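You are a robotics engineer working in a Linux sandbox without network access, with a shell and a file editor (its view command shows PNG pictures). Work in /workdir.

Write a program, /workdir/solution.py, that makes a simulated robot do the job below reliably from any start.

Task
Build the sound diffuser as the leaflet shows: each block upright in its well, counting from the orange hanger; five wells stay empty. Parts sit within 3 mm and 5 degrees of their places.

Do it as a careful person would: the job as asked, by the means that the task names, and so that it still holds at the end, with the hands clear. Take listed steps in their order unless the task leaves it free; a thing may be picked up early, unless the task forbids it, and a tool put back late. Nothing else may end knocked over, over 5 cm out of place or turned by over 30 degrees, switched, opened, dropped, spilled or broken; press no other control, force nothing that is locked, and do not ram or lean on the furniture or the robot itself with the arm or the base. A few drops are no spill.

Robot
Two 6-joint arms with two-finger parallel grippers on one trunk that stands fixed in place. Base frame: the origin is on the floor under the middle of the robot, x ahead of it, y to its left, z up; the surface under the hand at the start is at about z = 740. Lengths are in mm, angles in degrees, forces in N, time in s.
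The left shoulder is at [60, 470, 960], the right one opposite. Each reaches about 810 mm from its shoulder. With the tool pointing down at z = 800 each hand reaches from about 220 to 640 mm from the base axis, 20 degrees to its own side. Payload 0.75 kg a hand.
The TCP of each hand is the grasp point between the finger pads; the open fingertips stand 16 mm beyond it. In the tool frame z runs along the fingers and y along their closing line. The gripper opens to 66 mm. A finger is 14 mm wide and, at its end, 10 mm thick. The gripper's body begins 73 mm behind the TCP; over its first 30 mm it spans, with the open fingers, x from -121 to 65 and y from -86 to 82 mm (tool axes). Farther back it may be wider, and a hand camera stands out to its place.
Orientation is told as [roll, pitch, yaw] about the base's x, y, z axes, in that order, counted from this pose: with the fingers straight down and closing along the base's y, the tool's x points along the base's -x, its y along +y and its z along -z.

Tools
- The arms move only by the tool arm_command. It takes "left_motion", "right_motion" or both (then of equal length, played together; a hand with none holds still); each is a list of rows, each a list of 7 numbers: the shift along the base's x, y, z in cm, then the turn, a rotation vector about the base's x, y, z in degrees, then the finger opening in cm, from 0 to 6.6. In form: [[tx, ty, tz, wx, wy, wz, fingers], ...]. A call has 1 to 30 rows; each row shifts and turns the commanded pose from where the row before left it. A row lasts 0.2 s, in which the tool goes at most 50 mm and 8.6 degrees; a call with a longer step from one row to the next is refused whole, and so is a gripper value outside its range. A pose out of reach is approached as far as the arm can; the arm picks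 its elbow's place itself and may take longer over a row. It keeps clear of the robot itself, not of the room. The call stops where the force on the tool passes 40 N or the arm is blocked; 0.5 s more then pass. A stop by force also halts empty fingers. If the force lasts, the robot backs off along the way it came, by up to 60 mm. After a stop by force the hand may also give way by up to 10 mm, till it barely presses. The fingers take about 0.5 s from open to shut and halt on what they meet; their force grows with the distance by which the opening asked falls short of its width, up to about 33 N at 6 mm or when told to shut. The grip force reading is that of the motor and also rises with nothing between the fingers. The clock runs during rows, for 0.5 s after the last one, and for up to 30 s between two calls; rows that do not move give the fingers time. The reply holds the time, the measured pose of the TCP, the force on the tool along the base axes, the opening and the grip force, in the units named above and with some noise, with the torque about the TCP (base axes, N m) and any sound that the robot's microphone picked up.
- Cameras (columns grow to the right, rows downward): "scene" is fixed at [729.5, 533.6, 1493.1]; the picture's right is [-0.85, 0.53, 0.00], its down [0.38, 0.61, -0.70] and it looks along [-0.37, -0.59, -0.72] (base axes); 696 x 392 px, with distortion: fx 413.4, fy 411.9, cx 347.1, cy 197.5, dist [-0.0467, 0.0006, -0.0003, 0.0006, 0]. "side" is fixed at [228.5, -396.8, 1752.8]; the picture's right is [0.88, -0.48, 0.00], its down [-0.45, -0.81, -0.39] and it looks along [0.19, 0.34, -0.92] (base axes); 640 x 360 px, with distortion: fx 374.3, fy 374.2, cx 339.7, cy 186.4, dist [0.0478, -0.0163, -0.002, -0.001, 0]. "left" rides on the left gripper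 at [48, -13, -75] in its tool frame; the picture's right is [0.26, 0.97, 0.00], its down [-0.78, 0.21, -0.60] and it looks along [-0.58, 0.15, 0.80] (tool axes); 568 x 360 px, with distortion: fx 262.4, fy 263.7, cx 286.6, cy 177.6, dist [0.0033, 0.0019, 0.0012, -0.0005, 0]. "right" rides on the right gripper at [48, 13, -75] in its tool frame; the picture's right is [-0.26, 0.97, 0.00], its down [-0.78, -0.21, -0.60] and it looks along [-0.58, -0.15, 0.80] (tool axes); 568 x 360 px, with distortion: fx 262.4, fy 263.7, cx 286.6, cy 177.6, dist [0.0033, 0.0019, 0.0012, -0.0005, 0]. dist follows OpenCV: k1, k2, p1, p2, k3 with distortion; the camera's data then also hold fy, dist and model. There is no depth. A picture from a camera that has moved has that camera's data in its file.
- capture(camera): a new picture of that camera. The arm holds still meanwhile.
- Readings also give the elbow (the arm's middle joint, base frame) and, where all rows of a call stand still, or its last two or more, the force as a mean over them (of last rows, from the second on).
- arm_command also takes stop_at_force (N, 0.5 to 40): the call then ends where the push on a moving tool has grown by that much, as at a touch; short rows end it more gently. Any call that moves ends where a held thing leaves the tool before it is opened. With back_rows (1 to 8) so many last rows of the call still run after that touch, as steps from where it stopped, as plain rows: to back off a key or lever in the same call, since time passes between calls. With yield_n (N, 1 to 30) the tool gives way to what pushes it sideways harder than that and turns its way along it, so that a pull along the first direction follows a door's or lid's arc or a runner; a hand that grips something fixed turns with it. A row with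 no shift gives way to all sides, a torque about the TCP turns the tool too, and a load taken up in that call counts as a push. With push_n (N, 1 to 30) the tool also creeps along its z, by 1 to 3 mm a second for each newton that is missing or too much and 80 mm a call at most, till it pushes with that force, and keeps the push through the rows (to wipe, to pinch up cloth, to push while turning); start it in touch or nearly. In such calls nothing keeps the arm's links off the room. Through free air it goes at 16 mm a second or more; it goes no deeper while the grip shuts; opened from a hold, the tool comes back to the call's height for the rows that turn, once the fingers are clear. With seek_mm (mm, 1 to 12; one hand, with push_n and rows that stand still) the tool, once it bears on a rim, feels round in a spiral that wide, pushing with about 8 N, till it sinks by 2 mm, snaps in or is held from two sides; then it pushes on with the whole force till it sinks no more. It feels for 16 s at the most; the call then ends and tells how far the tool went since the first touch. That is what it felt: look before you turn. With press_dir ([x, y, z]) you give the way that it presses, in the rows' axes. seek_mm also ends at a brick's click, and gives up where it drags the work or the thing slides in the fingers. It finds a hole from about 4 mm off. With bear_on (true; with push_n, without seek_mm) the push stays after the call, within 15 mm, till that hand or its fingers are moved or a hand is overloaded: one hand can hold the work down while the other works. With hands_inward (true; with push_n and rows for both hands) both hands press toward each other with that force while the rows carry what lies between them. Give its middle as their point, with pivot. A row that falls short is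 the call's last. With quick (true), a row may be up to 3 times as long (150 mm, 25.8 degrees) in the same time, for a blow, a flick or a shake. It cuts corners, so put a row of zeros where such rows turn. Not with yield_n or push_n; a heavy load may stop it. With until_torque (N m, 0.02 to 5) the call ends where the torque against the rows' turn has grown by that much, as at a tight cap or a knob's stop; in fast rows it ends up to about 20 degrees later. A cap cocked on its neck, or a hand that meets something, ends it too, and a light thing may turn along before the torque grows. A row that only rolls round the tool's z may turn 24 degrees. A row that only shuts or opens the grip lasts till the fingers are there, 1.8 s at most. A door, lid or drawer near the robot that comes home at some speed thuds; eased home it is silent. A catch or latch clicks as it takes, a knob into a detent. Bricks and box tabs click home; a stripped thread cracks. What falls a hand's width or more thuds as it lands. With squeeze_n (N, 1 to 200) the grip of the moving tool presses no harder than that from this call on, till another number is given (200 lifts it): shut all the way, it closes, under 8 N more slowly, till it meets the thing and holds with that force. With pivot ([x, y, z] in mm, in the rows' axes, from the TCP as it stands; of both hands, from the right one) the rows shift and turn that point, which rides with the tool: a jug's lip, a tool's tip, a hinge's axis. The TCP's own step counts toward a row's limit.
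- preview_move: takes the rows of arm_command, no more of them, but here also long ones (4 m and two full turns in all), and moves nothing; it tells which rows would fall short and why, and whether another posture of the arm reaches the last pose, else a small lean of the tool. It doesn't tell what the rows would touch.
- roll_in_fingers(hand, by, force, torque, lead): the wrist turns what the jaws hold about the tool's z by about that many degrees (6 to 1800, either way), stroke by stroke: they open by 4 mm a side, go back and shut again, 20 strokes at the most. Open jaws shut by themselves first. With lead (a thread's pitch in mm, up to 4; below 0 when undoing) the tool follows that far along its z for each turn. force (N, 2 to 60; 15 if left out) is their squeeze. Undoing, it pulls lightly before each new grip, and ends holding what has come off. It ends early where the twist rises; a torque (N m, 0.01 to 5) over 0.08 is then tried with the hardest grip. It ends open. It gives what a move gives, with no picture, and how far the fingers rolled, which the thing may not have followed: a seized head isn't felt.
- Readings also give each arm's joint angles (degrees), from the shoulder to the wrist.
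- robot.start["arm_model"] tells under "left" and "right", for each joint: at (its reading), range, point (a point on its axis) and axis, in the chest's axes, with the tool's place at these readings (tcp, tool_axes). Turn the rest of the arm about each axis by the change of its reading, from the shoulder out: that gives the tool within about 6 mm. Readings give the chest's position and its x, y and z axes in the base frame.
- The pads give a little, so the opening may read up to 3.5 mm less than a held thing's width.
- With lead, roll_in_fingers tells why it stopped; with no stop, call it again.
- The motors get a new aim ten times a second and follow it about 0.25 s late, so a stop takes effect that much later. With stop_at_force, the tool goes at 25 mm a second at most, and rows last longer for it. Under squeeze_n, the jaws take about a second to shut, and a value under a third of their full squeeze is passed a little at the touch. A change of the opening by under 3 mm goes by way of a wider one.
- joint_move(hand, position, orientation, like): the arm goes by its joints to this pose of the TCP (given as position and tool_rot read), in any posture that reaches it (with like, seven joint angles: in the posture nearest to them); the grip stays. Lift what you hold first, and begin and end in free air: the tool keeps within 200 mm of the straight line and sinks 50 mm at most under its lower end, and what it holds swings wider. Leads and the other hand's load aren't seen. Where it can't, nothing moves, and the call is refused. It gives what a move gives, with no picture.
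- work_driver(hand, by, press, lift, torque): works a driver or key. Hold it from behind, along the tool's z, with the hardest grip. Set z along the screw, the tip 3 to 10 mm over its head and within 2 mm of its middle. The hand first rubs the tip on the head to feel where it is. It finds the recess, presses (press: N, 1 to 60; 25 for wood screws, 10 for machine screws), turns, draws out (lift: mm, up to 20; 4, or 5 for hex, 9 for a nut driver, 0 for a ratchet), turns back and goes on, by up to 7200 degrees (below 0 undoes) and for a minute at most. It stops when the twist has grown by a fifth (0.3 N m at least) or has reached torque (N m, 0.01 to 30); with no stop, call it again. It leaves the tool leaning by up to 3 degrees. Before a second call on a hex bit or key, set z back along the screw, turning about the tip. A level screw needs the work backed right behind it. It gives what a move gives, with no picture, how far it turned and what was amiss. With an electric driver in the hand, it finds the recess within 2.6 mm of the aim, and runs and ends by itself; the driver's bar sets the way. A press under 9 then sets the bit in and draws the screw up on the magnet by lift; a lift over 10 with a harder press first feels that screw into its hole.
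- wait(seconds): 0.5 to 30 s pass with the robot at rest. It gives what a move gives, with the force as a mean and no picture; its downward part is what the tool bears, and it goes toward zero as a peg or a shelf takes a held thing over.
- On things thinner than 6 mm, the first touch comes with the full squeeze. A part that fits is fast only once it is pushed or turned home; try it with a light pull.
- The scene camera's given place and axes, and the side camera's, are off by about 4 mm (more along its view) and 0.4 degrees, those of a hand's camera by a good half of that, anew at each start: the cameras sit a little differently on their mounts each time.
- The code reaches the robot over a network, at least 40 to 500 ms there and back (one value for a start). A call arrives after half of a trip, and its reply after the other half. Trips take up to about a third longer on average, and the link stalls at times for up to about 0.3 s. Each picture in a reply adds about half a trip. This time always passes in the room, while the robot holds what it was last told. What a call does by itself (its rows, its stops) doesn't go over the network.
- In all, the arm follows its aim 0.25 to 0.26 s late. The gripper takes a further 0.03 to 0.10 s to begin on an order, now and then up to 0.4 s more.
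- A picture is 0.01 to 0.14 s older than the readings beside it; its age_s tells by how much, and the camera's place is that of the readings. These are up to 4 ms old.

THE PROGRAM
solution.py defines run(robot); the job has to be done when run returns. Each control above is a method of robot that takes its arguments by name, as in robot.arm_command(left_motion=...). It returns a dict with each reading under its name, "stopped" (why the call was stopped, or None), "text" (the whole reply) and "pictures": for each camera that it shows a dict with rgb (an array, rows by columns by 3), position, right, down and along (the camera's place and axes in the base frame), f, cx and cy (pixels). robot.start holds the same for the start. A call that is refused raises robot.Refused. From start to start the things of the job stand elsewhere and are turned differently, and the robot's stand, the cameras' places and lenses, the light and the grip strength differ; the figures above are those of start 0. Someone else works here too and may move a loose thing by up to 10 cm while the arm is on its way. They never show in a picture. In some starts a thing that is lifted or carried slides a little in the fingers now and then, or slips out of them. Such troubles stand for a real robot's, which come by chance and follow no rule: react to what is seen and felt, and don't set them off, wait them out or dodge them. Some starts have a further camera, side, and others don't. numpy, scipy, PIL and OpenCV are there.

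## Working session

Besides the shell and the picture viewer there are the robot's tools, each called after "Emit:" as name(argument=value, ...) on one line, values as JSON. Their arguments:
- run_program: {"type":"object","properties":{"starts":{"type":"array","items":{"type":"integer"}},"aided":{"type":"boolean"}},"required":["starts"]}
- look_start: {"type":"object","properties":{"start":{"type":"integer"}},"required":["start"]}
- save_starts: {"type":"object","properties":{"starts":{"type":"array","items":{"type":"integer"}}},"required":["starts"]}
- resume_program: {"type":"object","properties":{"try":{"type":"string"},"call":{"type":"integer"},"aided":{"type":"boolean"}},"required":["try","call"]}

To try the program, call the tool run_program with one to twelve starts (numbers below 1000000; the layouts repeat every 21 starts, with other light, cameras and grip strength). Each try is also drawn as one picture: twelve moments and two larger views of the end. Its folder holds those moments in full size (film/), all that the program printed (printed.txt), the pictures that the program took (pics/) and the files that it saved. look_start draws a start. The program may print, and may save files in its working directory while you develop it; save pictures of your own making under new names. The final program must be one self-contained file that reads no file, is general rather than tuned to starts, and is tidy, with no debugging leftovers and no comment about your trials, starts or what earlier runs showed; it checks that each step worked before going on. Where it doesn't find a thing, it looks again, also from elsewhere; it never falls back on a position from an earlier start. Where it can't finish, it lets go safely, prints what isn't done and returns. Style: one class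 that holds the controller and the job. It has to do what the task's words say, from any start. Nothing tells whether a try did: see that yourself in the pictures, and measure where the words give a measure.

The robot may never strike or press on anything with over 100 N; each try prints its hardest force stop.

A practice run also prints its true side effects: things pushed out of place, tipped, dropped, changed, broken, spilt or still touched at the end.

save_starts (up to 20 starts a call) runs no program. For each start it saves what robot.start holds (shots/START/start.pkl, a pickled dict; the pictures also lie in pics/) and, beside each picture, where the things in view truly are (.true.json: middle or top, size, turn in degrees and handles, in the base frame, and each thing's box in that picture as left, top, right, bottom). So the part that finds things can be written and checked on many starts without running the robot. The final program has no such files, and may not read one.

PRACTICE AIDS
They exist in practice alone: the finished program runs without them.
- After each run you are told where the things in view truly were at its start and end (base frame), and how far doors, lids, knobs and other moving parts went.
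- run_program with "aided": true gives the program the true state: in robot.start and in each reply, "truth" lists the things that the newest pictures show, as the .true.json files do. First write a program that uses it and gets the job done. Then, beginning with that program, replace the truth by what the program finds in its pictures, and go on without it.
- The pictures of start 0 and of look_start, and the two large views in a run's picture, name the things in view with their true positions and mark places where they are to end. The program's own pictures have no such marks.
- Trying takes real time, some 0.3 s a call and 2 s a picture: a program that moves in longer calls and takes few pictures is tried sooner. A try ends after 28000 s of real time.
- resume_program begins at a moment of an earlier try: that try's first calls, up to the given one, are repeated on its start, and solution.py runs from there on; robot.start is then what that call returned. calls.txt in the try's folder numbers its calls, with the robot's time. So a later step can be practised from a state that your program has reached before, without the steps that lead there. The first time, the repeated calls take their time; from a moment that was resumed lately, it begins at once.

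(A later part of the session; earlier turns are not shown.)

```bash
cd /workdir/dev; sed -n 260,360p src/b_vision.py; sed -n 1,240p src/c_class.py
```

```text
    colours = [np.sqrt(view.rgb.astype(np.float32)) for view in views]
    stages = [(masks, reach, 0.25) for reach in reaches] or [(colours, 5, 0.6), (colours, 3, 0.6)]
    fit = align(block.pose, spread, partial(block_edges, half), views, stages + [(colours, 2, 0.6), (colours, 1.5, 0.6)], others)
    labels = []
    for view in views:
        inner = carry(fit.pose, edge_sites(view, fit.pose, partial(block_edges, half), others)[0] * (1 - 3 / half))
        labels += list(sample(view.labels, project(view, inner[~hidden_by(view.pose[:3, 3], inner, others)]), HIDDEN))
    labels = np.array(labels)
    fit.coloured = (labels == own).sum() / max((labels != HIDDEN).sum(), 1)  #DBG
    fit.sure = (labels == own).sum() > 0.55 * (labels != HIDDEN).sum() and fit.matched > max(12, 0.5 * fit.shown)
    return fit


def fit_held(block, spread, view, others, rng):
    """Fits a block between the fingers where it should be and, unless its edges match well there, from other starts too."""
    ends, best = box_corners(half_size(block.colour) * [0, 0, 1]), None
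    for attempt in range(14):
        doubt = np.multiply(spread, [1, 0, 1, 0, 1, 0]) * min(attempt, 2)
        start = Record(colour=block.colour, pose=block.pose @ twist_pose(doubt * rng.normal(size=6)))
        fit = fit_block(start, np.maximum(spread, doubt), [view], others, (12, 6, 3) if attempt % 2 else ())
        fit.slide = np.linalg.norm(carry(fit.pose - block.pose, ends), axis=1).max()
        fit.score = fit.matched / (fit.shown + 3) - 0.015 * fit.slide
        if best is None or fit.score > best.score + 0.04:
            best = fit
        if best.matched > 0.8 * best.shown:
            break
    best.attempt = attempt  #DBG
    best.sure = best.matched > max(15, 0.62 * best.shown)
    return best


def sees(view, point, margin=0):
    local = (point - view.pose[:3, 3]) @ view.pose[:3, :3]
    pixel = to_pixels(view, local)
    return local[2] > 15 and (pixel > -margin).all() and (pixel < np.add(view.labels.shape[::-1], margin)).all()


def worth_of(colour):
    """How much each label speaks for a block of this colour."""
    worth = np.zeros(HIDDEN + 1, np.float32)
    worth[[LABEL[colour], MAT, OTHER]] = 1, -2, -1
    return worth


def likely_places(views, colour, heights, allowed, count):
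    """Places on the map where most pictures show this colour at all these heights."""
    levels = []
    for z in heights:
        labels = np.array([sample(view.labels, project(view, GRID[allowed] + [0, 0, z]), HIDDEN) for view in views])
        levels.append(worth_of(colour)[labels].sum(0) / ((labels != HIDDEN).sum(0) + 1.5))
    score = np.zeros(allowed.shape, np.float32)
    score[allowed] = np.min(levels, 0) + levels[-1]
    score = cv2.blur(score, (7, 7))
    for _ in range(count):
        best = GRID[np.unravel_index(score.argmax(), score.shape)]
        if score.max() < 0.1:
            break
        yield best + [0, 0, np.mean(heights)]
        score[np.linalg.norm(GRID - best, axis=2) < 30] = -1


def nearest_views(views, point):
    return sorted((view for view in views if sees(view, point)), key=lambda view: np.linalg.norm(view.pose[:3, 3] - point))[:10]


def likeness(views, colour, poses):
    """How well the pictures' colours agree with a block at each of these poses."""
    probes = np.array([way for way in product((-1, 0, 1), repeat=3) if any(way[:2])]) * (half_size(colour) - 2)
    points = carry(poses, probes)
    return sum((worth_of(colour)[sample(view.labels, project(view, points), HIDDEN)].sum(1) for view in views), np.zeros(len(poses)))


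def fitted(colour, start, spread, views, others):
    block = Record(colour=colour, pose=start, well=None, spread=spread)
    block.pose = fit_block(block, spread, views, others).pose
    block.votes = outline_votes(block, views, others)
    return block


def find_standing(views, colour, place, others):
    """The upright block that fits the pictures best near a place."""
    centre = np.r_[place[:2], TABLE + HEIGHT[colour] / 2]
    views = nearest_views(views, centre)
    tries = twist_pose([(*(centre + (x, y, 0)), 0, 0, yaw) for x, y, yaw in product(*[np.arange(-8, 9, 2)] * 2, range(0, 90, 10))])
    return fitted(colour, tries[likeness(views, colour, tries).argmax()], STANDING, views, others)


def find_fallen(views, colour, place, others, rng):
    """The block in any pose that fits the pictures best near a place, by a narrowing random search."""
    views = nearest_views(views, place)
    lying = rng.random(3000) < 0.75
    best = pose(place + np.outer(~lying, (0, 0, HEIGHT[colour] - WIDTH)) / 2, spin(2, rng.uniform(0, 180, 3000)) @ spin(1, 90.0 * lying))
    for scale, count, keep in ((10, 2, 30), (5, 100, 20), (3, 100, 10), (1.5, 100, 3), (0.8, 100, 1)):
        tries = (best[:, None] @ twist_pose(scale * rng.normal(size=(len(best) * count, 6))).reshape(-1, count, 4, 4)).reshape(-1, 4, 4)
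        tries = tries[carry(tries, box_corners(half_size(colour)))[..., 2].min(1) > TABLE - 2 - scale]
        best = tries[np.argsort(-likeness(views, colour, tries))[:keep]]
    return fitted(colour, best[0], FALLEN, views, others)


# --------------------------------------------------------------------------------------------------- the robot

class DiffuserBuilder:
    """Controls both arms and does the job. A step that goes wrong raises RuntimeError, and build() recovers from it."""

    def __init__(self, robot):
        self.robot = robot
        self.rng = np.random.default_rng(0)
        self.frame = None
        self.blocks = []
        self.snags = Counter()
        self.mat = None
        self.ground = np.full(GRID.shape[:2], TABLE)
        self.votes = self.room = np.zeros(GRID.shape[:2])
        self.mat_colours = {name: [mat_samples(picture['rgb'])] for name, picture in robot.start['pictures'].items()}
        self.arms = {}
        for name, side in SIDE.items():
            arm = self.arms[name] = Record(
                name=name, side=side, shoulder=np.array([60.0, -470.0 * side, 960.0]), errors=np.zeros(len(ERROR_SPREAD)),
                error_cov=np.diag(ERROR_SPREAD ** 2), sightings=[], held=None, opening=OPEN, command=None, parked=False,
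                drag=np.zeros(6), lead=np.array([0, 0.35, 0.55, 0, 0, 0]))
            self.note(arm, robot.start)
            arm.mount = inv(arm.read) @ camera_pose(robot.start['pictures'][name])

    # ------------------------------------------------------------------------------------------------ moving

    def note(self, arm, reply):
        """Keeps an arm's readings."""
        arm.gap = reply[arm.name + '_finger_gap']
        arm.force = np.array(reply[arm.name + '_force'])
        arm.q = np.delete(np.array(reply[arm.name + '_joint angles'], float), 2) * [arm.side, 1, 1, arm.side, 1, arm.side]
        rot = Rotation.from_euler('xyz', reply[arm.name + '_tool_rot'], degrees=True).as_matrix() @ DOWN
        self.note_pose(arm, pose(reply[arm.name + '_position'], rot))

    def note_pose(self, arm, read):
        """Keeps the tool's pose as it is read, and sharpens the joint angles with it."""
        steps = jacobian(arm.shoulder, arm.q, read)
        arm.q = arm.q + np.linalg.solve(steps.T @ steps + np.eye(6), steps.T @ pose_twist(inv(forward(arm.shoulder, arm.q)) @ read))
        arm.read = read
        if arm.held is not None:
            arm.held.pose = self.tool(arm) @ arm.grip

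    @staticmethod
    def load(arm):
        return 0.0 if arm.held is None else 0.6e-6 * WIDTH ** 2 * HEIGHT[arm.held.colour]

    def tool(self, arm):
        """The tool's true pose."""
        return correction(arm.shoulder, arm.errors, arm.q, self.load(arm)) @ arm.read

    def joints_for(self, arm, tool):
        """The readings at which the tool truly has these poses, drawn in toward the shoulder where they are out of reach."""
        tool = inv(foot(arm.shoulder, arm.errors)) @ tool
        wrist = tool[..., :3, 3] - tool[..., :3, 2] * HAND
        share = np.sqrt((REACH ** 2 - wrist[..., 2:] ** 2) / (wrist[..., :2] ** 2).sum(-1, keepdims=True))
        tool[..., :2, 3] -= np.maximum(1 - share, 0) * wrist[..., :2]
        true = backward(0, tool)
        return true - joint_errors(arm.errors, true - arm.errors[:6], self.load(arm))

    @staticmethod
    def strain(arm, tool):
        """How awkward these poses are for the arm; infinite where it cannot take them."""
        tool = inv(foot(arm.shoulder, arm.errors)) @ tool
        wrist = tool[..., :3, 3] - tool[..., :3, 2] * HAND
        q, stretch = backward(0, tool) - arm.errors[:6], np.linalg.norm(wrist, axis=-1)
        able = ((stretch < REACH - 2) & (np.hypot(wrist[..., 0], wrist[..., 1]) > 170)
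                & (q > [-100, -60, 10, -100, 20, -160]).all(-1) & (q < [100, 69.5, 150, 100, 118, 160]).all(-1))
        strain = 0.6 * np.maximum((stretch - 540) / 60, 0) ** 4 + 0.5 * np.maximum((abs(q[..., 5]) - 80) / 60, 0) ** 2
        return np.where(able, strain, np.inf)

    def orders_for(self, arm, q):
        """The joint orders that hold the soft joints at q against gravity and friction."""
        return q + SAG * gravity(q, self.load(arm)) + FRICTION * arm.drag + arm.lead

    def send(self, arm, commands):
        """Plays commanded poses, one a row, splitting steps that are too long."""
        rows, last = [], arm.command
        for command in commands:
            turn = pose_twist(command @ inv(last))[3:]
            shift = command[:3, 3] - last[:3, 3]
            count = int(max(np.linalg.norm(shift) / 48, np.linalg.norm(turn) / 8.3)) + 1
            rows += [np.r_[shift / 10 / count, turn / count, arm.opening / 10].round(8).tolist()] * count
            last = command
        arm.parked = False
        for first in range(0, len(rows), 30):
            reply = self.robot.arm_command(**{arm.name + '_motion': rows[first:first + 30]})
            self.note(arm, reply)
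            servo(self, arm, rows[first:first + 30], last, reply)  #DBG
            if reply['stopped'] or 'out of reach' in reply['text']:
                arm.command = arm.read
                raise RuntimeError(f"the {arm.name} arm fell short: {reply['stopped'] or 'out of reach'}")
        arm.command = last

    def follow(self, arm, start, path, learn):
        """Moves through joint readings, leading each joint by its friction, and learns from where it ends."""
        orders, before = [], start
        for q in path:
            moving = (abs(q - before) > 0.002) & (abs(path[-1] - start) + abs(path[-1] - before) > 0.1)
            arm.drag = np.where(moving, np.sign(q - before), arm.drag)
            orders.append(self.orders_for(arm, q))
            before = q
        self.send(arm, forward(arm.shoulder, np.array(orders)))
        arm.lead = arm.lead + learn * np.clip(path[-1] - arm.q, -0.6, 0.6)

    def glide(self, arm, *tools, step=10.0, learn=0.3):
        """Goes straight through true poses, by about step mm a row."""
        way = self.tool(arm)[None]
        for tool in tools:
            twist = pose_twist(inv(way[-1]) @ tool)
            count = int(max(np.linalg.norm(twist[:3]) / step, np.linalg.norm(twist[3:]) / 2)) + 3
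            way = np.r_[way, between(way[-1], tool, eased(count))]
        path = self.joints_for(arm, way)
        self.follow(arm, path[0], path[1:], learn)

    def shift(self, arm, *steps):
        """Plain shifts of the commanded pose, the finest moves there are as long as no heavy joint turns back."""
        commands = [arm.command]
        for step in steps:
            commands += list(pose(np.outer(eased(int(np.linalg.norm(step) / 2.5) + 2), step)) @ commands[-1])
        self.send(arm, commands[1:])

    def wriggle(self, arm, step, sway):
        """Shifts the held block by step, and level by sway with the wrist alone, twisting it so that it does not stick."""
        wrist = arm.command[:3, 3] - arm.command[:3, 2] * HAND
        base = arm.command[:3, 3] - self.tool(arm)[:3, 3] + arm.held.pose[:3] @ [0, 0, -HEIGHT[arm.held.colour] / 2, 1]
        swing = np.r_[step, np.degrees([-sway[1], sway[0], 0]) / (base - wrist)[2]]
        swung = pose(wrist) @ twist_pose(np.outer(np.minimum(np.arange(1, 9) / 6, 1), swing)) @ pose(-wrist)
        self.send(arm, swung @ pose(base, spin(2, TWIST * np.tile([1, 0, -1, 0], 2))) @ pose(-base) @ arm.command)

    def settle(self, arm, tool, point, within, step=10.0, tries=5):
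        """Goes straight to a pose and corrects it until a point of the tool's frame is at its place; tells if it is."""
        for attempt in range(tries):
            self.glide(arm, tool, step=step, learn=0.5 if attempt else 0.3)
            now = self.tool(arm)
            miss = (carry(now, [point]) - carry(tool, [point]))[0]
            trace('   settle', miss, pose_twist(now @ inv(tool))[3:], 'F', arm.force)  #DBG
            if np.hypot(*miss[:2]) < within and abs(miss[2]) < 1.5 * within and np.linalg.norm(pose_twist(inv(now) @ tool)[3:]) < within:
                return True
            if miss[2] > 4 and arm.force[2] > 9:
                break
        return False

    def set_fingers(self, arm, opening):
        arm.opening = opening
        self.send(arm, [arm.command] * 4)

    def jump(self, arm, q):
        """Goes by the joints to q, which makes the commanded pose known."""
        arm.drag = np.zeros(6)
        command = forward(arm.shoulder, self.orders_for(arm, q))
        turn = Rotation.from_matrix(command[:3, :3] @ DOWN).as_euler('xyz', degrees=True)
        like = np.insert(q * [arm.side, 1, 1, arm.side, 1, arm.side], 2, 0)
        self.note(arm, self.robot.joint_move(hand=arm.name, position=command[:3, 3].tolist(),
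                                             orientation=turn.tolist(), like=like.tolist()))
        arm.command = command

    def headroom(self, arm, tools):
        """How far the hand and its load are above the travelling height at these poses."""
        points = hand_parts(OPEN).reshape(-1, 3)
        if arm.held is not None:
            points = np.r_[points, carry(arm.grip, box_corners(half_size(arm.held.colour)))]
        points = carry(tools, points)
        return (points[..., 2] - np.maximum(on_map(self.ground, points) + 15, FLOOR)).min(-1)

    def above(self, arm, tool):
        return raised(tool, max(0.0, -self.headroom(arm, tool)))

    def travel(self, arm, tool):
        """Rises to the travelling height and swings to a pose there, with the other arm out of the way."""
        for other in self.arms.values():
            if other is not arm and not other.parked:
                self.park(other)
        self.swing(arm, tool)

    def swing(self, arm, tool):
        if self.headroom(arm, self.tool(arm)) < -8:
            self.glide(arm, self.above(arm, self.tool(arm)), step=18)
        ends = np.array([arm.q, self.joints_for(arm, tool)])
        wrists = links(ends)[1][:, 3]
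        ends = np.c_[ends[:, 0], np.hypot(wrists[:, 0], wrists[:, 1]), wrists[:, 2], ends[:, 3:]]
        count = int((abs(ends[1] - ends[0]) / [3.2, 32, 32, 5.5, 5.5, 5.5]).max() * 1.3) + 3
        way = ends[0] + eased(count)[:, None] * (ends[1] - ends[0])
        for _ in range(3):
            way[:-1, 1] = np.minimum(way[:-1, 1], np.sqrt(REACH ** 2 - way[:-1, 2] ** 2))
            wrists = np.c_[way[:, 1] * np.cos(np.radians(way[:, 0])), way[:, 1] * np.sin(np.radians(way[:, 0])), way[:, 2]]
            path = np.c_[arm_angles(wrists), way[:, 3:]]
            tools = correction(arm.shoulder, arm.errors, path, 0.0) @ forward(arm.shoulder, path)
            way[:-1, 2] -= np.minimum(self.headroom(arm, tools)[:-1], 0)
        self.follow(arm, arm.q, path, 0.3)

    def park(self, arm, outward=0.0):
        target = pose((300, -(440 + outward) * arm.side, 1050), tool_rot(0, 0))
        if arm.command is not None:
            self.swing(arm, target)
        self.jump(arm, self.joints_for(arm, target))
        arm.parked = True

    def arms_in_turn(self):
        """Both arms, first the one that is at work."""
        return sorted(self.arms.values(), key=lambda arm: arm.parked)

    # ------------------------------------------------------------------------------------------------ looking

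    def picture(self, name):
        """A new labelled picture, with the best known pose of its camera."""
        picture = self.robot.capture(camera=name)['pictures'][name]
        rgb, lens = undistorted(picture)
        view = Record(name=name, rgb=rgb, lens=lens, read=camera_pose(picture), pose=camera_pose(picture))
        if len(self.mat_colours[name]) < 8:
            self.mat_colours[name].append(mat_samples(rgb))
        view.labels = classify(rgb, np.median(np.concatenate(self.mat_colours[name]), 0))
        if name in self.arms:
            arm = self.arms[name]
            self.note_pose(arm, view.read @ inv(arm.mount))
            view.q, view.load = arm.q, self.load(arm)
            view.pose = self.camera(arm, arm.errors, view)
            view.tool = view.pose @ inv(self.mount(arm))
            mask = np.zeros(rgb.shape[:2], np.uint8)
            for side in (-1, 1):
                paint(mask, view, carry(view.tool, (FINGER + [0, arm.gap / 2, 0]) * [1, side, 1]), 1)
            margin = 9 if len(arm.sightings) > 5 else 25
            view.labels[cv2.dilate(mask, np.ones((margin, margin), np.uint8)) > 0] = HIDDEN
        view.labels[:3] = view.labels[-3:] = view.labels[:, :3] = view.labels[:, -3:] = HIDDEN
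        keep(self, view)  #DBG
        return view

    @staticmethod
    def mount(arm):
        return arm.mount @ twist_pose(arm.errors[15:])

    @staticmethod
    def camera(arm, errors, view):
        return correction(arm.shoulder, errors, view.q, view.load) @ view.read @ twist_pose(errors[15:])

    def look_at(self, arm, target, yaw, tilt, height, across=0.0):
        """A picture with the target above the fingertips, from the given height of the TCP or as near as the arm gets."""
        tool = self.above(arm, pose((*arm.shoulder[:2], height), tool_rot(yaw, tilt)))
        eye = tool @ self.mount(arm)
```

```bash
cd /workdir/dev; sed -n 240,490p src/c_class.py
```

```text
        eye = tool @ self.mount(arm)
        sight = eye[:3, :3] @ [0, -0.3, 1] + across * tool[:3, 1]
        tool[:2, 3] += target[:2] - eye[:2, 3] - sight[:2] * (target[2] - eye[2, 3]) / sight[2]
        home = arm.shoulder[:2] + [260, 120 * arm.side] + tool[:2, 2] * HAND
        for _ in range(40):
            if np.isfinite(self.strain(arm, tool)) and self.headroom(arm, tool) > -1:
                self.travel(arm, tool)
                return self.picture(arm.name)
            tool[:2, 3] += 0.04 * (home - tool[:2, 3])
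        return None

    def sight_frame(self, arm, view):
        """Finds the lattice in a hand's picture and refines the arm's errors with it; tells if it did."""
        nudges = arm.errors + 0.01 * np.eye(len(arm.errors))
        slope = np.array([pose_twist(inv(self.frame) @ self.camera(arm, errors, view) @ inv(view.pose) @ self.frame)
                          for errors in nudges]).T / 0.01
        steps = jacobian(arm.shoulder, view.q, self.frame)
        noise = 0.03 ** 2 * steps @ steps.T + np.diag([0.1] * 3 + [0.02] * 3) ** 2
        doubt = slope @ arm.error_cov @ slope.T + noise
        for attempt in range(4):
            start, spread = self.frame, [2.0] * 3 + [0.7] * 3
            if attempt:
                start = search_lattice(view, self.frame, 2 * doubt + np.diag([2] * 3 + [0.1] * 3), [], self.rng)
            if attempt or len(arm.sightings) < 6:
                spread = [8.0] * 3 + [4.0] * 3
            fit = fit_lattice(view, start, spread, [])
            miss = pose_twist(inv(self.frame) @ fit.pose)
            if (fit.matched > max(50, 0.75 * fit.shown) and miss @ np.linalg.solve(doubt + fit.cov, miss) < 6 ** 2
                    and frame_outline_fits(view, fit.pose, [])):
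                weight = np.linalg.inv(np.linalg.cholesky(fit.cov + noise))
                arm.sightings.append((view.q, view.load, view.read, inv(view.pose) @ fit.pose, weight))
                self.solve_errors(arm)
                return True
        return False

    def solve_errors(self, arm):
        q, load, read, seen, weight = (np.array(column) for column in zip(*arm.sightings))
        views = Record(q=q, load=load, read=read)

        def misses(errors):
            miss = pose_twist(inv(self.frame) @ self.camera(arm, errors, views) @ seen)
            return np.r_[(weight @ miss[..., None]).ravel(), errors / ERROR_SPREAD]

        best = least_squares(misses, arm.errors, x_scale=ERROR_SPREAD, loss='soft_l1' if len(q) > 3 else 'linear',
                             f_scale=2, ftol=1e-4)
        arm.errors, arm.error_cov = best.x, np.linalg.inv(best.jac.T @ best.jac)

    def calibrate(self, arm, stray):
        """Looks at the empty frame from many postures, varied by up to stray degrees; returns the views."""
        arm.errors, arm.error_cov, arm.sightings = 0 * arm.errors, np.diag(ERROR_SPREAD ** 2), []
        views = []
        for yaw, tilt, height in CALIBRATION + stray * self.rng.uniform(-1, 1, (len(CALIBRATION), 3)) * [1, 0.4, 1]:
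            view = self.look_at(arm, self.frame[:3, 3], yaw * arm.side, tilt, height)
            if view is not None:
                self.sight_frame(arm, view)
                views.append(view)
        trace('calibrated', arm.name, len(arm.sightings), len(views), arm.errors)  #DBG
        if len(arm.sightings) < 8:
            raise RuntimeError(f'the {arm.name} camera saw too little of the frame')
        for view in views:
            view.pose = self.camera(arm, arm.errors, view)
        return views

    def find_frame(self, outward):
        """The empty frame's rough pose from the fixed cameras, with the hands parked that much farther out."""
        for arm in self.arms_in_turn():
            self.park(arm, outward)
        views = [self.picture(name) for name in self.mat_colours if name not in self.arms]
        return max(map(frame_from_above, views), key=lambda match: match[0])[1]

    def set_up(self):
        """Finds the frame, calibrates both arms on it and surveys the table; a second time, from other postures."""
        stray = 0 if self.frame is None else self.rng.uniform(5, 15)
        self.frame = self.find_frame(10 * stray)
        views = [self.calibrate(arm, stray) for arm in self.arms.values()]
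        if abs(pose_twist(inv(self.frame) @ self.find_frame(10 * stray))).max() > 12:
            raise RuntimeError('the frame was moved while the arms were calibrated on it')
        ways = self.frame @ SYMMETRIES[:4]
        hangers = carry(ways, FRAME_PARTS['orange'] + box_corners((4, 13, 0)) + [0, 0, 11])
        scores = np.minimum(*(orangeness(own, hangers) for own in views))
        trace('frame', self.frame[:3, 3], heading(self.frame), [100 * orangeness(own, hangers) for own in views])  #DBG
        if scores.max() < 0.15:
            raise RuntimeError("the hands' cameras do not both show the hanger")
        self.frame = ways[scores.argmax()]
        self.survey(sum(views, []))

    def put_frame(self, frame):
        """Takes a new pose of the frame, and of the blocks in it."""
        for block in self.placed():
            block.pose = frame @ inv(self.frame) @ block.pose
        self.frame = frame

    def track_frame(self, view, search):
        """Follows the loose frame, which a touch may shift, in a hand's picture; tells if it showed clearly."""
        before = self.frame
        if search:
            self.put_frame(search_lattice(view, before, np.diag([50, 50, 0.1, 0.01, 0.01, 10]) ** 2, self.placed(), self.rng))
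        fit = fit_lattice(view, self.frame, (3, 3, 0.01, 0.001, 0.001, 1.5), self.blocks)
        self.put_frame(fit.pose)
        trace('  frame', pose_twist(inv(before) @ fit.pose)[[0, 1, 5]], fit.matched, fit.shown, np.sqrt(np.diag(fit.cov))[[0, 1, 5]])  #DBG
        if (fit.matched > max(25, 0.6 * fit.shown) and fit.cov[0, 0] + fit.cov[1, 1] < 0.7 ** 2
                and frame_outline_fits(view, self.frame, self.blocks)):
            return True
        self.put_frame(before)
        return False

    def locate_frame(self, arm):
        """Looks at the frame from one posture after another until it is found."""
        for attempt, (yaw, tilt, across) in enumerate(GLANCES):
            view = self.look_at(arm, self.frame[:3, 3], yaw * arm.side, tilt, 930 if attempt < 2 else 1020, across * arm.side)
            if view is not None:
                if arm.held is not None:
                    self.check_grip(arm, view)
                if self.track_frame(view, search=False) or self.track_frame(view, search=True):
                    return
        raise RuntimeError('the frame is not to be seen')

    def placed(self):
        return [block for block in self.blocks if block.well is not None]

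    def others(self, block):
        return [other for other in self.blocks if other is not block]

    def frame_parts(self):
        return [Record(colour=colour, pose=self.frame @ pose(centre)) for colour, centre in FRAME_PARTS.items()]

    def around(self, block=None):
        """The bodies that may hide a block."""
        return self.others(block) + self.frame_parts()

    def well_of(self, colour, seen):
        """The well of its colour in which a block with this pose is seated, or None."""
        local = inv(self.frame) @ seen
        for well in WELLS[colour]:
            if abs(local - in_well(well, colour))[:3, 3].max() < 4 and abs(local[2, 2]) > np.cos(np.radians(7)):
                return well
        return None

    def off_frame(self, points):
        """How far outside the frame's walls these points are."""
        return abs((points - self.frame[:3, 3]) @ self.frame[:3, :2]).max(-1) - half_size('white')[0]

    def look_round(self):
        """Pictures of the whole table from both hands, from other postures each time."""
        views, stray = [], 0 if self.mat is None else 30
        for arm in self.arms_in_turn():
            for ahead, aside, yaw, tilt in SURVEY + stray * self.rng.uniform(-1, 1, (len(SURVEY), 4)) * [1, 1, 0.6, 0.2]:
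                target = np.array([self.frame[0, 3] + ahead, self.frame[1, 3] / 2 - arm.side * aside, TABLE])
                views.append(self.look_at(arm, target, yaw * arm.side, tilt, 1030))
        return [view for view in views if view is not None]

    def survey(self, views):
        """Finds the loose blocks anew, and looks again while some are missing."""
        self.blocks = self.placed()
        for _ in range(3):
            views = views + self.look_round()
            self.map_table(views)
            self.find_blocks(views)
            self.map_room(views)
            trace('survey', [sum(block.colour == colour for block in self.blocks) for colour in HEIGHT])  #DBG
            dump('survey', (self, views))  #DBG
            if not any(map(self.missing, HEIGHT)):
                return
            views = []

    def missing(self, colour):
        return len(WELLS[colour]) - sum(block.colour == colour for block in self.blocks)

    def map_table(self, views):
        """Maps where the mat is bare, and the slope of the leaflet and whatever else stands on it behind the frame."""
        bare = sum(sample(view.labels, project(view, GRID), HIDDEN) == MAT for view in views) >= 2
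        self.mat = bare if self.mat is None else bare | self.mat
        behind = (GRID[..., 0] > self.frame[0, 3] + 170) & (self.mat.sum(0) > 20)
        covered = cv2.morphologyEx(np.uint8(behind & ~self.mat), cv2.MORPH_OPEN, disc(36))
        self.ground = TABLE + covered * np.minimum(1.6 * CELL * np.cumsum(covered, 0), 280)

    def ground_labels(self, view, points):
        """The labels that a picture shows at points of the table, where the blocks and the frame do not hide them."""
        cover = np.zeros(view.labels.shape, np.uint8)
        for body in self.around():
            paint(cover, view, corners_of(body), 1)
        labels = np.where(cv2.dilate(cover, np.ones((7, 7), np.uint8)), np.uint8(HIDDEN), view.labels)
        return sample(labels, project(view, points), HIDDEN)

    def map_room(self, views):
        """Maps how far each place of the mat is from its border and from things that are no part of the job."""
        labels = np.array([self.ground_labels(view, GRID) for view in views])
        self.votes = 0.3 * self.votes + (labels == MAT).sum(0) - 1.5 * ((labels != MAT) & (labels != HIDDEN)).sum(0)
        taken = self.off_frame(GRID) < 24
        for block in self.blocks:
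            taken |= np.linalg.norm(GRID[..., :2] - block.pose[:2, 3], axis=2) < 34
        self.votes[taken] = np.maximum(self.votes[taken], 1)
        self.room = CELL * cv2.distanceTransform(np.uint8(self.votes > 0), cv2.DIST_L2, 5)

    def find_blocks(self, views):
        """Finds the missing blocks: first those that stand on the table, then any that have fallen."""
        hull = cv2.fillConvexPoly(np.zeros(self.mat.shape, np.uint8), cv2.convexHull(cv2.findNonZero(np.uint8(self.mat))), 1)
        free = (cv2.dilate(hull, disc(16)) > 0) & (self.off_frame(GRID) > 0)
        self.accept(views, [find_standing(views, colour, place, self.around()) for colour, height in HEIGHT.items() if self.missing(colour)
                            for place in likely_places(views, colour, (5, height / 2, height - 4), free, 8)])
        for colour in filter(self.missing, HEIGHT):
            rest = [Record(**{**vars(view), 'labels': view.labels.copy()}) for view in views]
            for view, block in product(rest, self.blocks):
                if block.colour == colour:
                    paint(view.labels, view, corners_of(block), HIDDEN)
            places = list(likely_places(rest, colour, (8, 28), free, 5))
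            for top in {RIM, *(RIM - DEPTH + HEIGHT[block.colour] for block in self.placed())}:
                places += likely_places(rest, colour, (top - TABLE + 6, top - TABLE + 17), self.off_frame(GRID) < 25, 3)
            self.accept(views, [find_fallen(rest, colour, place, self.around(), self.rng) for place in places])

    def accept(self, views, candidates):
        """Takes up those of the candidate blocks that the pictures bear out, the best first."""
        for block in sorted(candidates, key=lambda block: 3 * block.votes[1] - block.votes[0]):
            block = fitted(block.colour, block.pose, block.spread, nearest_views(views, block.pose[:3, 3]), self.around())
            core = carry(block.pose, box_corners(half_size(block.colour) - 10))
            apart = all((abs(carry(inv(other.pose), core)) > half_size(other.colour)).any(1).all() for other in self.blocks)
            trace('  found', block.colour, block.pose[:3, 3], block.pose[2, :3], np.int32(block.votes), apart)  #DBG
            if apart and block.votes[0] > max(100, 4 * block.votes[1]) and self.missing(block.colour):
                block.well = self.well_of(block.colour, block.pose)
                self.blocks.append(block)

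    def check_room(self, view, place):
        """Checks that nothing new has come to the table round a place."""
        labels = self.ground_labels(view, GRID[(self.room > 10) & (np.linalg.norm(GRID[..., :2] - place[:2], axis=2) < 130)])
        trace('  strangers', np.isin(labels, list(LABEL.values())).sum(), (labels == OTHER).sum(), (labels == MAT).sum())  #DBG
        if ((labels != MAT) & (labels != HIDDEN)).sum() > 80:
            raise RuntimeError('something on the table has been moved')

    def inspect(self):
        """Looks into the frame from above and notes which wells hold their blocks, the tall ones first."""
        self.locate_frame(self.arms_in_turn()[0])
        views = [self.look_at(arm, self.frame[:3, 3] + (ahead, -arm.side * aside, 0), yaw * arm.side, tilt, 970)
                 for arm in self.arms_in_turn() for ahead, aside, yaw, tilt in INSPECTION]
        views = [view for view in views if view is not None]
        dump('inspect', (self, views))  #DBG
        for colour in reversed(HEIGHT):
            for well in WELLS[colour]:
                rest = [block for block in self.placed() if block.well != well]
                block = Record(colour=colour, well=well, pose=self.frame @ in_well(well, colour), spread=SEATED)
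                fit = fit_block(block, SEATED, views, rest + self.frame_parts(), (4,))
                trace('  inspect', colour, well, pose_twist(inv(block.pose) @ fit.pose), fit.matched, fit.shown, '%.2f' % fit.coloured, 'WAS' * (len(rest) < len(self.placed())), 'IS' * int(fit.sure and self.well_of(colour, fit.pose) == well))  #DBG
                if fit.shown > 30:
                    self.blocks = rest + [block] * bool(fit.sure and self.well_of(colour, fit.pose) == well)
```

```bash
cd /workdir/dev; cat src/d_job.py
```

```text
    # ----------------------------------------------------------------------------------------------- planning

    def open_wells(self, colour):
        filled = [block.well for block in self.placed()]
        return [well for well in WELLS[colour] if well not in filled]

    @staticmethod
    def block_gaps(tools, opening, blocks):
        return box_gaps(tools, hand_parts(opening), np.array([block.pose for block in blocks]).reshape(-1, 4, 4),
                        np.array([half_size(block.colour) for block in blocks]).reshape(-1, 3))

    def grip_costs(self, holds, poses, fixed, movable=(), opening=AJAR):
        """What it costs to grip a block or set it down at these poses, by pose, arm and hold."""
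        tools = poses[:, None] @ holds
        costs = np.stack([np.maximum(self.strain(arm, tools), self.strain(arm, raised(tools, 90))) for arm in self.arms.values()], 1)
        able = np.isfinite(costs).any(1)
        tools, fixed = tools[able], [*fixed, *self.frame_parts(), Record(colour='grey', pose=pose(STAND))]
        points = carry(tools, hand_parts(opening).reshape(-1, 3))
        least = np.c_[(points[..., 2] - on_map(self.ground, points)).min(1), self.block_gaps(tools, opening, fixed)].min(1)
        gaps = self.block_gaps(tools, opening, movable)
        crowding = np.zeros(able.shape)
        crowding[able] = np.where(least > 2.5, 0.3 * np.exp(-abs(least) / 6), np.inf)
        crowding[able] += np.where(gaps > 3, 0.3 * np.exp(-abs(gaps) / 6), BLOCKER_COST).sum(1)
        crowding[able] += BLOCKER_COST * ((points[..., 2] < TABLE + 14) & (on_map(self.room, points) < 12)).any(1)
        tilt = np.arcsin(holds[:, 0, 2])
        return costs + crowding[:, None] + np.where(tilt < 0, 1.5, 0.4) * tilt ** 2

    def pick_costs(self, block, fixed=()):
        """The poses that a block can be made to take between the fingers, with the finger openings and costs."""
        movable = [other for other in self.others(block) if other.well is None]
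        ways = [way for way in block.pose @ SYMMETRIES if way[2, 2] > -0.5 and abs(way[2, 1]) < 0.5]
        poses, openings, costs = [], [], []
        for skew in SKEWS:
            turned = pose(block.pose[:3, 3], spin(2, skew) @ np.array(ways)[:, :3, :3]) @ pose((0.3 * abs(skew), 0, 0))
            poses += list(turned)
            openings += [AJAR + abs(skew) / 2] * len(ways)
            costs += list(self.grip_costs(grasp(block.colour, TILTS), turned, self.placed() + list(fixed), movable, openings[-1])
                          + SKEW_COST * abs(skew) * np.where(TILTS < 45, 10, 1))
        return Record(block=block, poses=poses, openings=openings, costs=np.array(costs))

    def well_costs(self, well, colour, fixed, movable=()):
        """What it costs to fill a well, by quarter turn, leading corner, arm and tilt."""
        upright = self.grip_costs(grasp(colour, TILTS), self.frame @ in_well(well, colour, np.arange(4)), fixed, movable)
        stands = {block.well: HEIGHT[block.colour] - DEPTH for block in fixed}
        costs = np.stack([upright, upright], 1)
        for hand, arm in enumerate(self.arms.values()):
            for index, corner in enumerate(self.leading_corners(arm)):
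                tools = (self.frame @ in_well(well, colour, np.arange(4), corner, 0, 0, LEAN))[:, None] @ grasp(colour, TILTS)
                brushed = sum((stands.get(tuple(well - step), 0) / 70) ** 3 for step in np.diag(corner))
                costs[:, index, hand] += 0.5 * self.strain(arm, tools) + brushed + SNAG_COST * self.snags[well, arm.name, tuple(corner)]
        return costs

    def leading_corners(self, arm):
        """The two corners of a well toward which the arm can slide a block by turning its waist alone."""
        x, y, _ = carry(inv(self.frame), [arm.shoulder])[0]
        return np.sign([(y, -x), (-y, x)]).astype(int)

    def next_well(self, colour):
        """The well that the other blocks of its colour would hinder most."""
        wells = self.open_wells(colour)

        def cost_as_last(well):
            fixed = [Record(colour=colour, well=other, pose=self.frame @ in_well(other, colour)) for other in wells if other != well]
            return self.well_costs(well, colour, self.placed() + fixed).min()

        while len(wells) > 1:
            wells.remove(min(wells, key=cost_as_last))
        return wells[0]

    def spot_costs(self, colour, holds, count):
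        """Random bare spots for a block, as poses, and what they cost with these holds."""
        places = GRID[(self.room > 42) & (self.off_frame(GRID) > 34) & (self.ground < TABLE + 1) & (abs(GRID[..., 1]) < 450)
                      & (GRID[..., 0] < self.frame[0, 3] + 130)] + [0, 0, HEIGHT[colour] / 2]
        for block in self.blocks:
            places = places[np.linalg.norm(places[:, :2] - block.pose[:2, 3], axis=1) > 66]
        if not len(places):
            raise RuntimeError('the table has no bare spot')
        central = np.exp(-abs(places[:, 1]) / 130)
        places = self.rng.choice(places, count, p=central / central.sum())
        poses = pose(places, spin(2, self.rng.uniform(0, 90, count)))[:, None] @ pose(rot=spin(2, 90.0 * np.arange(4)))
        return poses, self.grip_costs(holds, poses.reshape(-1, 4, 4), self.blocks).reshape(count, 4, len(SIDE), -1)

    def cheapest(self, picks, onward):
        """The best first move, given what it costs to go on from each arm and tilt."""
        pick = min(picks, key=lambda pick: (pick.costs + onward).min())
        way, hand, tilt = np.unravel_index((pick.costs + onward).argmin(), pick.costs.shape)
        return Record(block=pick.block, start=pick.poses[way], opening=pick.openings[way], arm=list(self.arms.values())[hand],
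                      tilt=TILTS[tilt], grip=(hand, tilt), cost=(pick.costs + onward).min(), well=None)

    def plan_move(self, colour):
        """The next move toward filling a well: straight into it, to a spot on the way, or of another block out of the way."""
        loose = [block for block in self.blocks if block.well is None]
        for block in loose:
            if self.off_frame(corners_of(block)).min() < 0 and block.spread == FALLEN:
                return self.aside(block if self.can_pick(block) else self.hindrance(block.pose), [])
        well = self.next_well(colour)
        picks = [self.pick_costs(block) for block in loose if block.colour == colour]
        if not picks:
            raise RuntimeError(f'a {colour} block is missing')
        entries = self.well_costs(well, colour, self.placed(), loose)
        if np.isinf(entries.min()) and np.isfinite(self.well_costs(well, colour, []).min()):
            return self.aside(self.hindrance(self.frame @ in_well(well, colour)), [])
        move = self.cheapest(picks, entries.min((0, 1)))
        quarter, corner = np.unravel_index(entries[(..., *move.grip)].argmin(), (4, 2))
        move.well, move.quarter, move.corner = well, quarter, self.leading_corners(move.arm)[corner]
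        move.end = self.frame @ in_well(well, colour, quarter)
        for count in (120, 400):
            if move.cost > RELAY_COST * (1 if count < 200 else 2.2):
                spots, costs = self.spot_costs(colour, grasp(colour, TILTS), count)
                onward = entries.min((0, 1))
                for _ in range(2):
                    relays = costs + RELAY_COST + (costs + onward).min((1, 2, 3), keepdims=True)
                    onward = np.minimum(onward, relays.min((0, 1)))
                relay = self.cheapest(picks, relays.min((0, 1)))
                if relay.cost < move.cost:
                    move = relay
                    move.end = spots.reshape(-1, 4, 4)[relays[(..., *move.grip)].argmin()]
        if move.well is not None:
            filled = Record(colour=colour, pose=move.end)
            for block in loose:
                if block is not move.block and self.off_frame(block.pose[:3, 3]) < 180:
                    if self.pick_costs(block, [filled]).costs.min() > self.pick_costs(block).costs.min() + 1.5:
                        return self.aside(block, [move])
        return self.unblocked(move, [])

    def can_pick(self, block):
        return np.isfinite(self.pick_costs(block).costs.min())

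    def hindrance(self, target):
        """Gives up the block in the frame that most likely keeps the fingers from a pose, so that it is taken out again."""
        for block in sorted(self.placed(), key=lambda block: np.linalg.norm((block.pose - target)[:2, 3]) - HEIGHT[block.colour]):
            if self.can_pick(block):
                block.well = None
                return block
        raise RuntimeError('the fingers have no room in the frame')

    def unblocked(self, move, waiting):
        """The move itself or, if a loose block is in its way, the move that takes that block aside."""
        if not np.isfinite(move.cost):
            raise RuntimeError(f'no arm can move the {move.block.colour} block')
        loose = [block for block in self.others(move.block) if block.well is None]
        gaps = self.block_gaps(np.array([move.start, move.end]) @ grasp(move.block.colour, move.tilt), move.opening, loose).min(0)
        return self.aside(loose[gaps.argmin()], waiting + [move]) if (gaps <= 3).any() else move

    def aside(self, block, waiting):
        """A move of a block to a spot where it hinders none of the waiting moves."""
        tools = np.reshape([end @ grasp(move.block.colour, move.tilt) for move in waiting for end in (move.start, move.end)], (-1, 4, 4))
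        spots, costs = self.spot_costs(block.colour, grasp(block.colour, TILTS), 300)
        hinders = (box_gaps(tools, hand_parts(AJAR), spots[:, 0], np.tile(half_size(block.colour), (len(spots), 1))) < 15).any(0)
        costs += np.where(hinders, np.inf, np.exp(-self.off_frame(spots[:, 0, :3, 3]) / 80))[:, None, None, None]
        move = self.cheapest([self.pick_costs(block, [move.block for move in waiting])], costs.min((0, 1)))
        move.end = spots.reshape(-1, 4, 4)[costs[(..., *move.grip)].argmin()]
        return self.unblocked(move, waiting)

    # ----------------------------------------------------------------------------------------------- handling

    def confirm(self, arm, block, spread):
        """Checks in a close picture that a block is where it should be; returns its pose."""
        views = [self.picture(arm.name)]
        fit = max((fit_block(block, spread, views, self.around(block), reaches) for reaches in ((12, 6, 3), ())),
                  key=lambda fit: fit.sure + fit.matched / (fit.shown + 3))
        shift = pose_twist(inv(block.pose) @ fit.pose)
        trace('  confirm', shift, fit.matched, fit.shown, '%.2f' % fit.coloured)  #DBG
        if not fit.sure or abs(shift).max() > 15:
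            raise RuntimeError(f'a {block.colour} block is not where it should be')
        return fit.pose

    def firm_hold(self, move):
        """The planned hold or, on the way to the table, a deeper one if there is room and reach for it."""
        depths = np.arange(0, 7 if move.well is None else 1, 2)
        holds = grasp(move.block.colour, move.tilt) @ pose(np.outer(depths, (0, 0, 1)))
        costs = self.grip_costs(holds, np.array([move.start, move.end]), self.others(move.block), opening=move.opening)
        trace('  hold', depths[(costs[:, move.grip[0]].sum(0) - 0.12 * depths).argmin()], 10 * costs[:, move.grip[0]].sum(0))  #DBG
        return holds[(costs[:, move.grip[0]].sum(0) - 0.12 * depths).argmin()]

    def pick(self, move):
        """Grips a block and finds how it lies in the hand."""
        arm, block, hold = move.arm, move.block, self.firm_hold(move)
        squared = inv(block.pose) @ move.start
        arm.opening = move.opening
        self.travel(arm, self.above(arm, move.start @ hold))
        self.check_room(self.picture(arm.name), move.start[:3, 3])
        self.glide(arm, raised(move.start @ hold, 34), step=15)
        block.pose = self.confirm(arm, block, block.spread) @ squared
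        self.settle(arm, block.pose @ hold, (0, 0, 0), 2.0, step=6, tries=4)
        miss = (self.tool(arm) - block.pose @ hold)[:3, 3]
        if np.linalg.norm(miss) > 4:
            raise RuntimeError(f'the fingers did not get down beside the {block.colour} block')
        if miss[2] > 1.5:
            self.shift(arm, (0, 0, -miss[2]))
        self.set_fingers(arm, SHUT)
        if not self.holds(arm):
            raise RuntimeError(f'the fingers did not close on the {block.colour} block')
        view = self.picture(arm.name)
        lies = pose_twist(inv(hold @ inv(view.tool) @ block.pose))
        block.pose = block.pose @ twist_pose(lies * [0, 1, 0, 1, 0, 1])
        fit = fit_held(block, GRIPPED, view, self.around(block), self.rng)
        trace('  gripped', arm.gap, 'lies', lies, 'fit', pose_twist(inv(block.pose) @ fit.pose), fit.matched, fit.shown)  #DBG
        arm.held, arm.grip = block, inv(view.tool) @ fit.pose

    @staticmethod
    def holds(arm):
        return abs(arm.gap - WIDTH + 1) < 2.5

    def check_grip(self, arm, view):
        """Checks that the block is still in the hand, and follows it if it has slid; tells if it has."""
        block = arm.held
        if not self.holds(arm):
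            raise RuntimeError(f'the {block.colour} block has slipped out of the fingers')
        fit = fit_held(block, HELD, view, self.around(block), self.rng)
        trace('  grip', pose_twist(inv(block.pose) @ fit.pose), fit.matched, fit.shown, '%.2f' % fit.coloured, fit.attempt, 'slide %.1f' % fit.slide, 'SLID' * int(fit.sure and fit.slide > 2), 'UNSURE' * int(not fit.sure))  #DBG
        if fit.sure:
            block.pose, arm.grip = fit.pose, inv(view.tool) @ fit.pose
        return fit.sure and fit.slide > 2

    def release(self, arm, rest, spread):
        """Lets go of a block that should come to rest at this pose; returns the pose that it is seen to have."""
        block, arm.held = arm.held, None
        self.set_fingers(arm, AJAR)
        block.pose, block.spread = rest, STANDING
        self.glide(arm, raised(self.tool(arm), 34), step=8)
        return self.confirm(arm, block, spread)

    def set_down(self, arm, spot):
        """Stands the held block on the table."""
        block = arm.held
        self.travel(arm, self.above(arm, spot @ inv(arm.grip)))
        view = self.picture(arm.name)
        self.check_grip(arm, view)
        self.check_room(view, spot[:3, 3])
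        for _ in range(3):
            self.settle(arm, raised(spot @ inv(arm.grip), 10), arm.grip[:3, 3], 2.5, step=12, tries=2)
            if not self.check_grip(arm, self.picture(arm.name)):
                break
        for _ in range(3):
            height = corners_of(block)[:, 2].min() - TABLE
            if height > 0.5 and arm.force[2] < 9:
                self.shift(arm, (0, 0, -height - 1.5))
                trace('  set down', pose_twist(inv(spot) @ block.pose), 'F', arm.force)  #DBG
        block.pose = self.release(arm, spot, STANDING)

    def insert(self, move):
        """Brings the held block down over its well, works it in and lets go; tries again from above where it hangs."""
        arm, block = move.arm, move.block
        beside = max((HEIGHT[other.colour] - DEPTH for other in self.placed() if abs(np.subtract(other.well, move.well)).max() == 1),
                     default=10)
        for attempt in range(10):
            if attempt % 2 == 0:
                self.locate_frame(arm)
                self.travel(arm, self.above(arm, self.entry(move, 0, 0, 0)))
            for _ in range(4):
                self.settle(arm, self.entry(move, 0, -beside - 12, 0), arm.grip[:3, 3], 2.0, step=12, tries=3)
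                if not self.check_grip(arm, self.picture(arm.name)):
                    break
            if self.descend(move, beside) and self.dip(move) and self.work_in(move):
                block.well = move.well
                seen = self.release(arm, self.frame @ in_well(move.well, block.colour, move.quarter), SEATED)
                if self.well_of(block.colour, seen) is None:
                    raise RuntimeError(f'the {block.colour} block is not seated')
                return
            self.glide(arm, self.entry(move, 0, min(self.tip(move)[1] - 5, -14), 0), learn=0)
        self.snags[move.well, arm.name, tuple(move.corner)] += 1
        raise RuntimeError(f'the {block.colour} block did not go into its well')

    def entry(self, move, back, depth, lean):
        """The tool's pose for a pose of the held block at its well."""
        return self.frame @ in_well(move.well, move.block.colour, move.quarter, move.corner, back, depth, lean) @ inv(move.arm.grip)

    def tip(self, move):
        """How far back from its place the held block's leading corner is, along both walls, and how deep under the rim."""
        seat = in_well(move.well, move.block.colour, move.quarter)
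        place = seat[:3, 3] + np.r_[move.corner, -1] * half_size(move.block.colour)
        now = carry(inv(self.frame) @ move.block.pose @ inv(seat), [place])[0]
        return (place - now)[:2] * move.corner, -now[2]

    def state(self, move, tag):  #DBG
        trace('  ', tag, 'back', self.tip(move)[0], 'depth %.1f' % self.tip(move)[1], 'rot', pose_twist(move.block.pose @ inv(self.frame @ in_well(move.well, move.block.colour, move.quarter)))[3:], 'F', move.arm.force)  #DBG

    def descend(self, move, beside):
        """Takes the held block down between its neighbours, which stand that high; tells if it met nothing."""
        for height in (beside - 20, 14) if beside > 50 else (14,):
            self.glide(move.arm, self.entry(move, 0, -height, 0), learn=0.15)
            self.state(move, 'low')  #DBG
            if -self.tip(move)[1] > height + 6 and move.arm.force[2] > 7:
                return False
        return True

    def slide_way(self, move):
        """The ways along both walls toward the well's leading corner, and how a turn of the waist divides between them."""
        ahead = self.frame[:3, :2] * move.corner
        return ahead, abs(spin(2, move.arm.q[0] + 90)[:, 0] @ ahead)

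    def dip(self, move):
        """Leans the block and dips its leading corner into the well; tells if it is in."""
        arm, (ahead, shares) = move.arm, self.slide_way(move)
        aim = SET_BACK + 2 * (shares - 0.7)
        self.glide(arm, self.entry(move, aim + 2 * shares, -14, LEAN), self.entry(move, aim + 0.5 * shares, -8, LEAN), step=4)
        self.state(move, 'hover')  #DBG
        for _ in range(6):
            back, depth = self.tip(move)
            if abs(back - aim).max() > 1.0 and depth < -1 and arm.force[2] < 9:
                self.shift(arm, np.clip(ahead @ (back - aim), -2.5, 2.5) + (0, 0, max((depth + 2) / 3, -1.5)))
                self.state(move, 'aim')  #DBG
        turned = pose_twist(self.tool(arm) @ inv(self.entry(move, 0, 0, LEAN)))[3:]
        if abs(self.tip(move)[0] - aim).max() > 1.6 or (abs(turned) > [1.6, 1.6, 0.9]).any():
            return False
        for _ in range(4):
            depth = self.tip(move)[1]
            if depth < DIP - 0.6 and arm.force[2] < 7:
                self.shift(arm, (0, 0, depth - DIP))
                self.state(move, 'dip')  #DBG
        return self.tip(move)[1] > DIP - 1.5

    def work_in(self, move):
        """Slides the dipped corner into the well's corner, then lowers and rights the block; tells if it is in."""
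        arm, (ahead, shares) = move.arm, self.slide_way(move)
        back = self.tip(move)[0]
        self.wriggle(arm, ahead @ shares * (back @ shares + 5) - (0, 0, 1), 1.3 * ahead @ (back - back @ shares * shares))
        self.state(move, 'slide')  #DBG
        for _ in range(3):
            back, depth = self.tip(move)
            if 1 < depth < DEPTH - 4.2 and abs(back).max() < 4 and arm.force[2] < 9:
                self.wriggle(arm, ahead @ shares + (0, 0, max(depth - DEPTH + 2, -5)), ahead @ np.clip(back - 1, 0, 2))
                self.state(move, 'down')  #DBG
        if self.tip(move)[1] < DEPTH - 5:
            return False
        self.glide(arm, self.entry(move, 0, DEPTH - 1, 0.5), learn=0)
        self.state(move, 'upright')  #DBG
        return self.tip(move)[1] > DEPTH - 5.5

    # ------------------------------------------------------------------------------------------------ the job

    def fill(self):
        """Fills the wells colour by colour."""
        for _ in range(MOVES):
            colour = next(filter(self.open_wells, HEIGHT), None)
            if colour is None:
                return
            move = self.plan_move(colour)
            trace('MOVE', move.block.colour, move.arm.name, 'tilt', move.tilt, 'open', move.opening, 'from', move.start[:2, 3].round(), round(heading(move.start)), 'to', (move.well, move.corner) if move.well else move.end[:2, 3].round(), round(heading(move.end)), 'cost %.1f' % move.cost)  #DBG
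            self.pick(move)
            if move.well is None:
                self.set_down(move.arm, move.end)
            else:
                self.insert(move)
        raise RuntimeError('the moves make no progress')

    def free_hands(self):
        """Draws the hands back after a trouble, and stands a block that is still held on the table."""
        for hand, arm in enumerate(self.arms.values()):
            if arm.command is not None and not arm.parked:
                self.set_fingers(arm, SHUT if arm.held is not None else max(arm.opening, AJAR + 6))
                if arm.held is not None and not self.holds(arm):
                    self.blocks, arm.held, arm.opening = self.others(arm.held), None, AJAR
                self.glide(arm, raised(self.above(arm, self.tool(arm)), 10), learn=0)
                self.park(arm)
            if arm.held is not None:
                spots, costs = self.spot_costs(arm.held.colour, inv(arm.grip)[None], 400)
                if not np.isfinite(costs[:, :, hand].min()):
                    raise RuntimeError(f'there is no spot for the {arm.held.colour} block')
                self.set_down(arm, spots.reshape(-1, 4, 4)[costs[:, :, hand].argmin()])

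    def build(self):
        """Does the job; after a trouble it looks at everything anew and goes on from there."""
        done = False
        for _ in range(TROUBLES):
            try:
                self.free_hands()
                if self.mat is None:
                    self.set_up()
                else:
                    self.inspect()
                    self.survey([])
                self.fill()
                self.inspect()
                done = not any(map(self.open_wells, HEIGHT))
            except (RuntimeError, self.robot.Refused) as trouble:
                print(f'Trouble: {trouble}.')
                trace('TROUBLE', trouble)  #DBG
            if done:
                break
        self.finish()
        if done:
            print('The diffuser is complete.')
        else:
            print('Not done: these wells (row, column) are not filled:', {colour: self.open_wells(colour) for colour in HEIGHT})

    def finish(self):
        """Leaves both hands empty and clear of the table."""
        for _ in range(3):
            try:
                self.free_hands()
                for arm in self.arms.values():
                    self.park(arm)
                return
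            except (RuntimeError, self.robot.Refused) as trouble:
                print(f'Trouble: {trouble}.')


def run(robot):
    DiffuserBuilder(robot).build()
```

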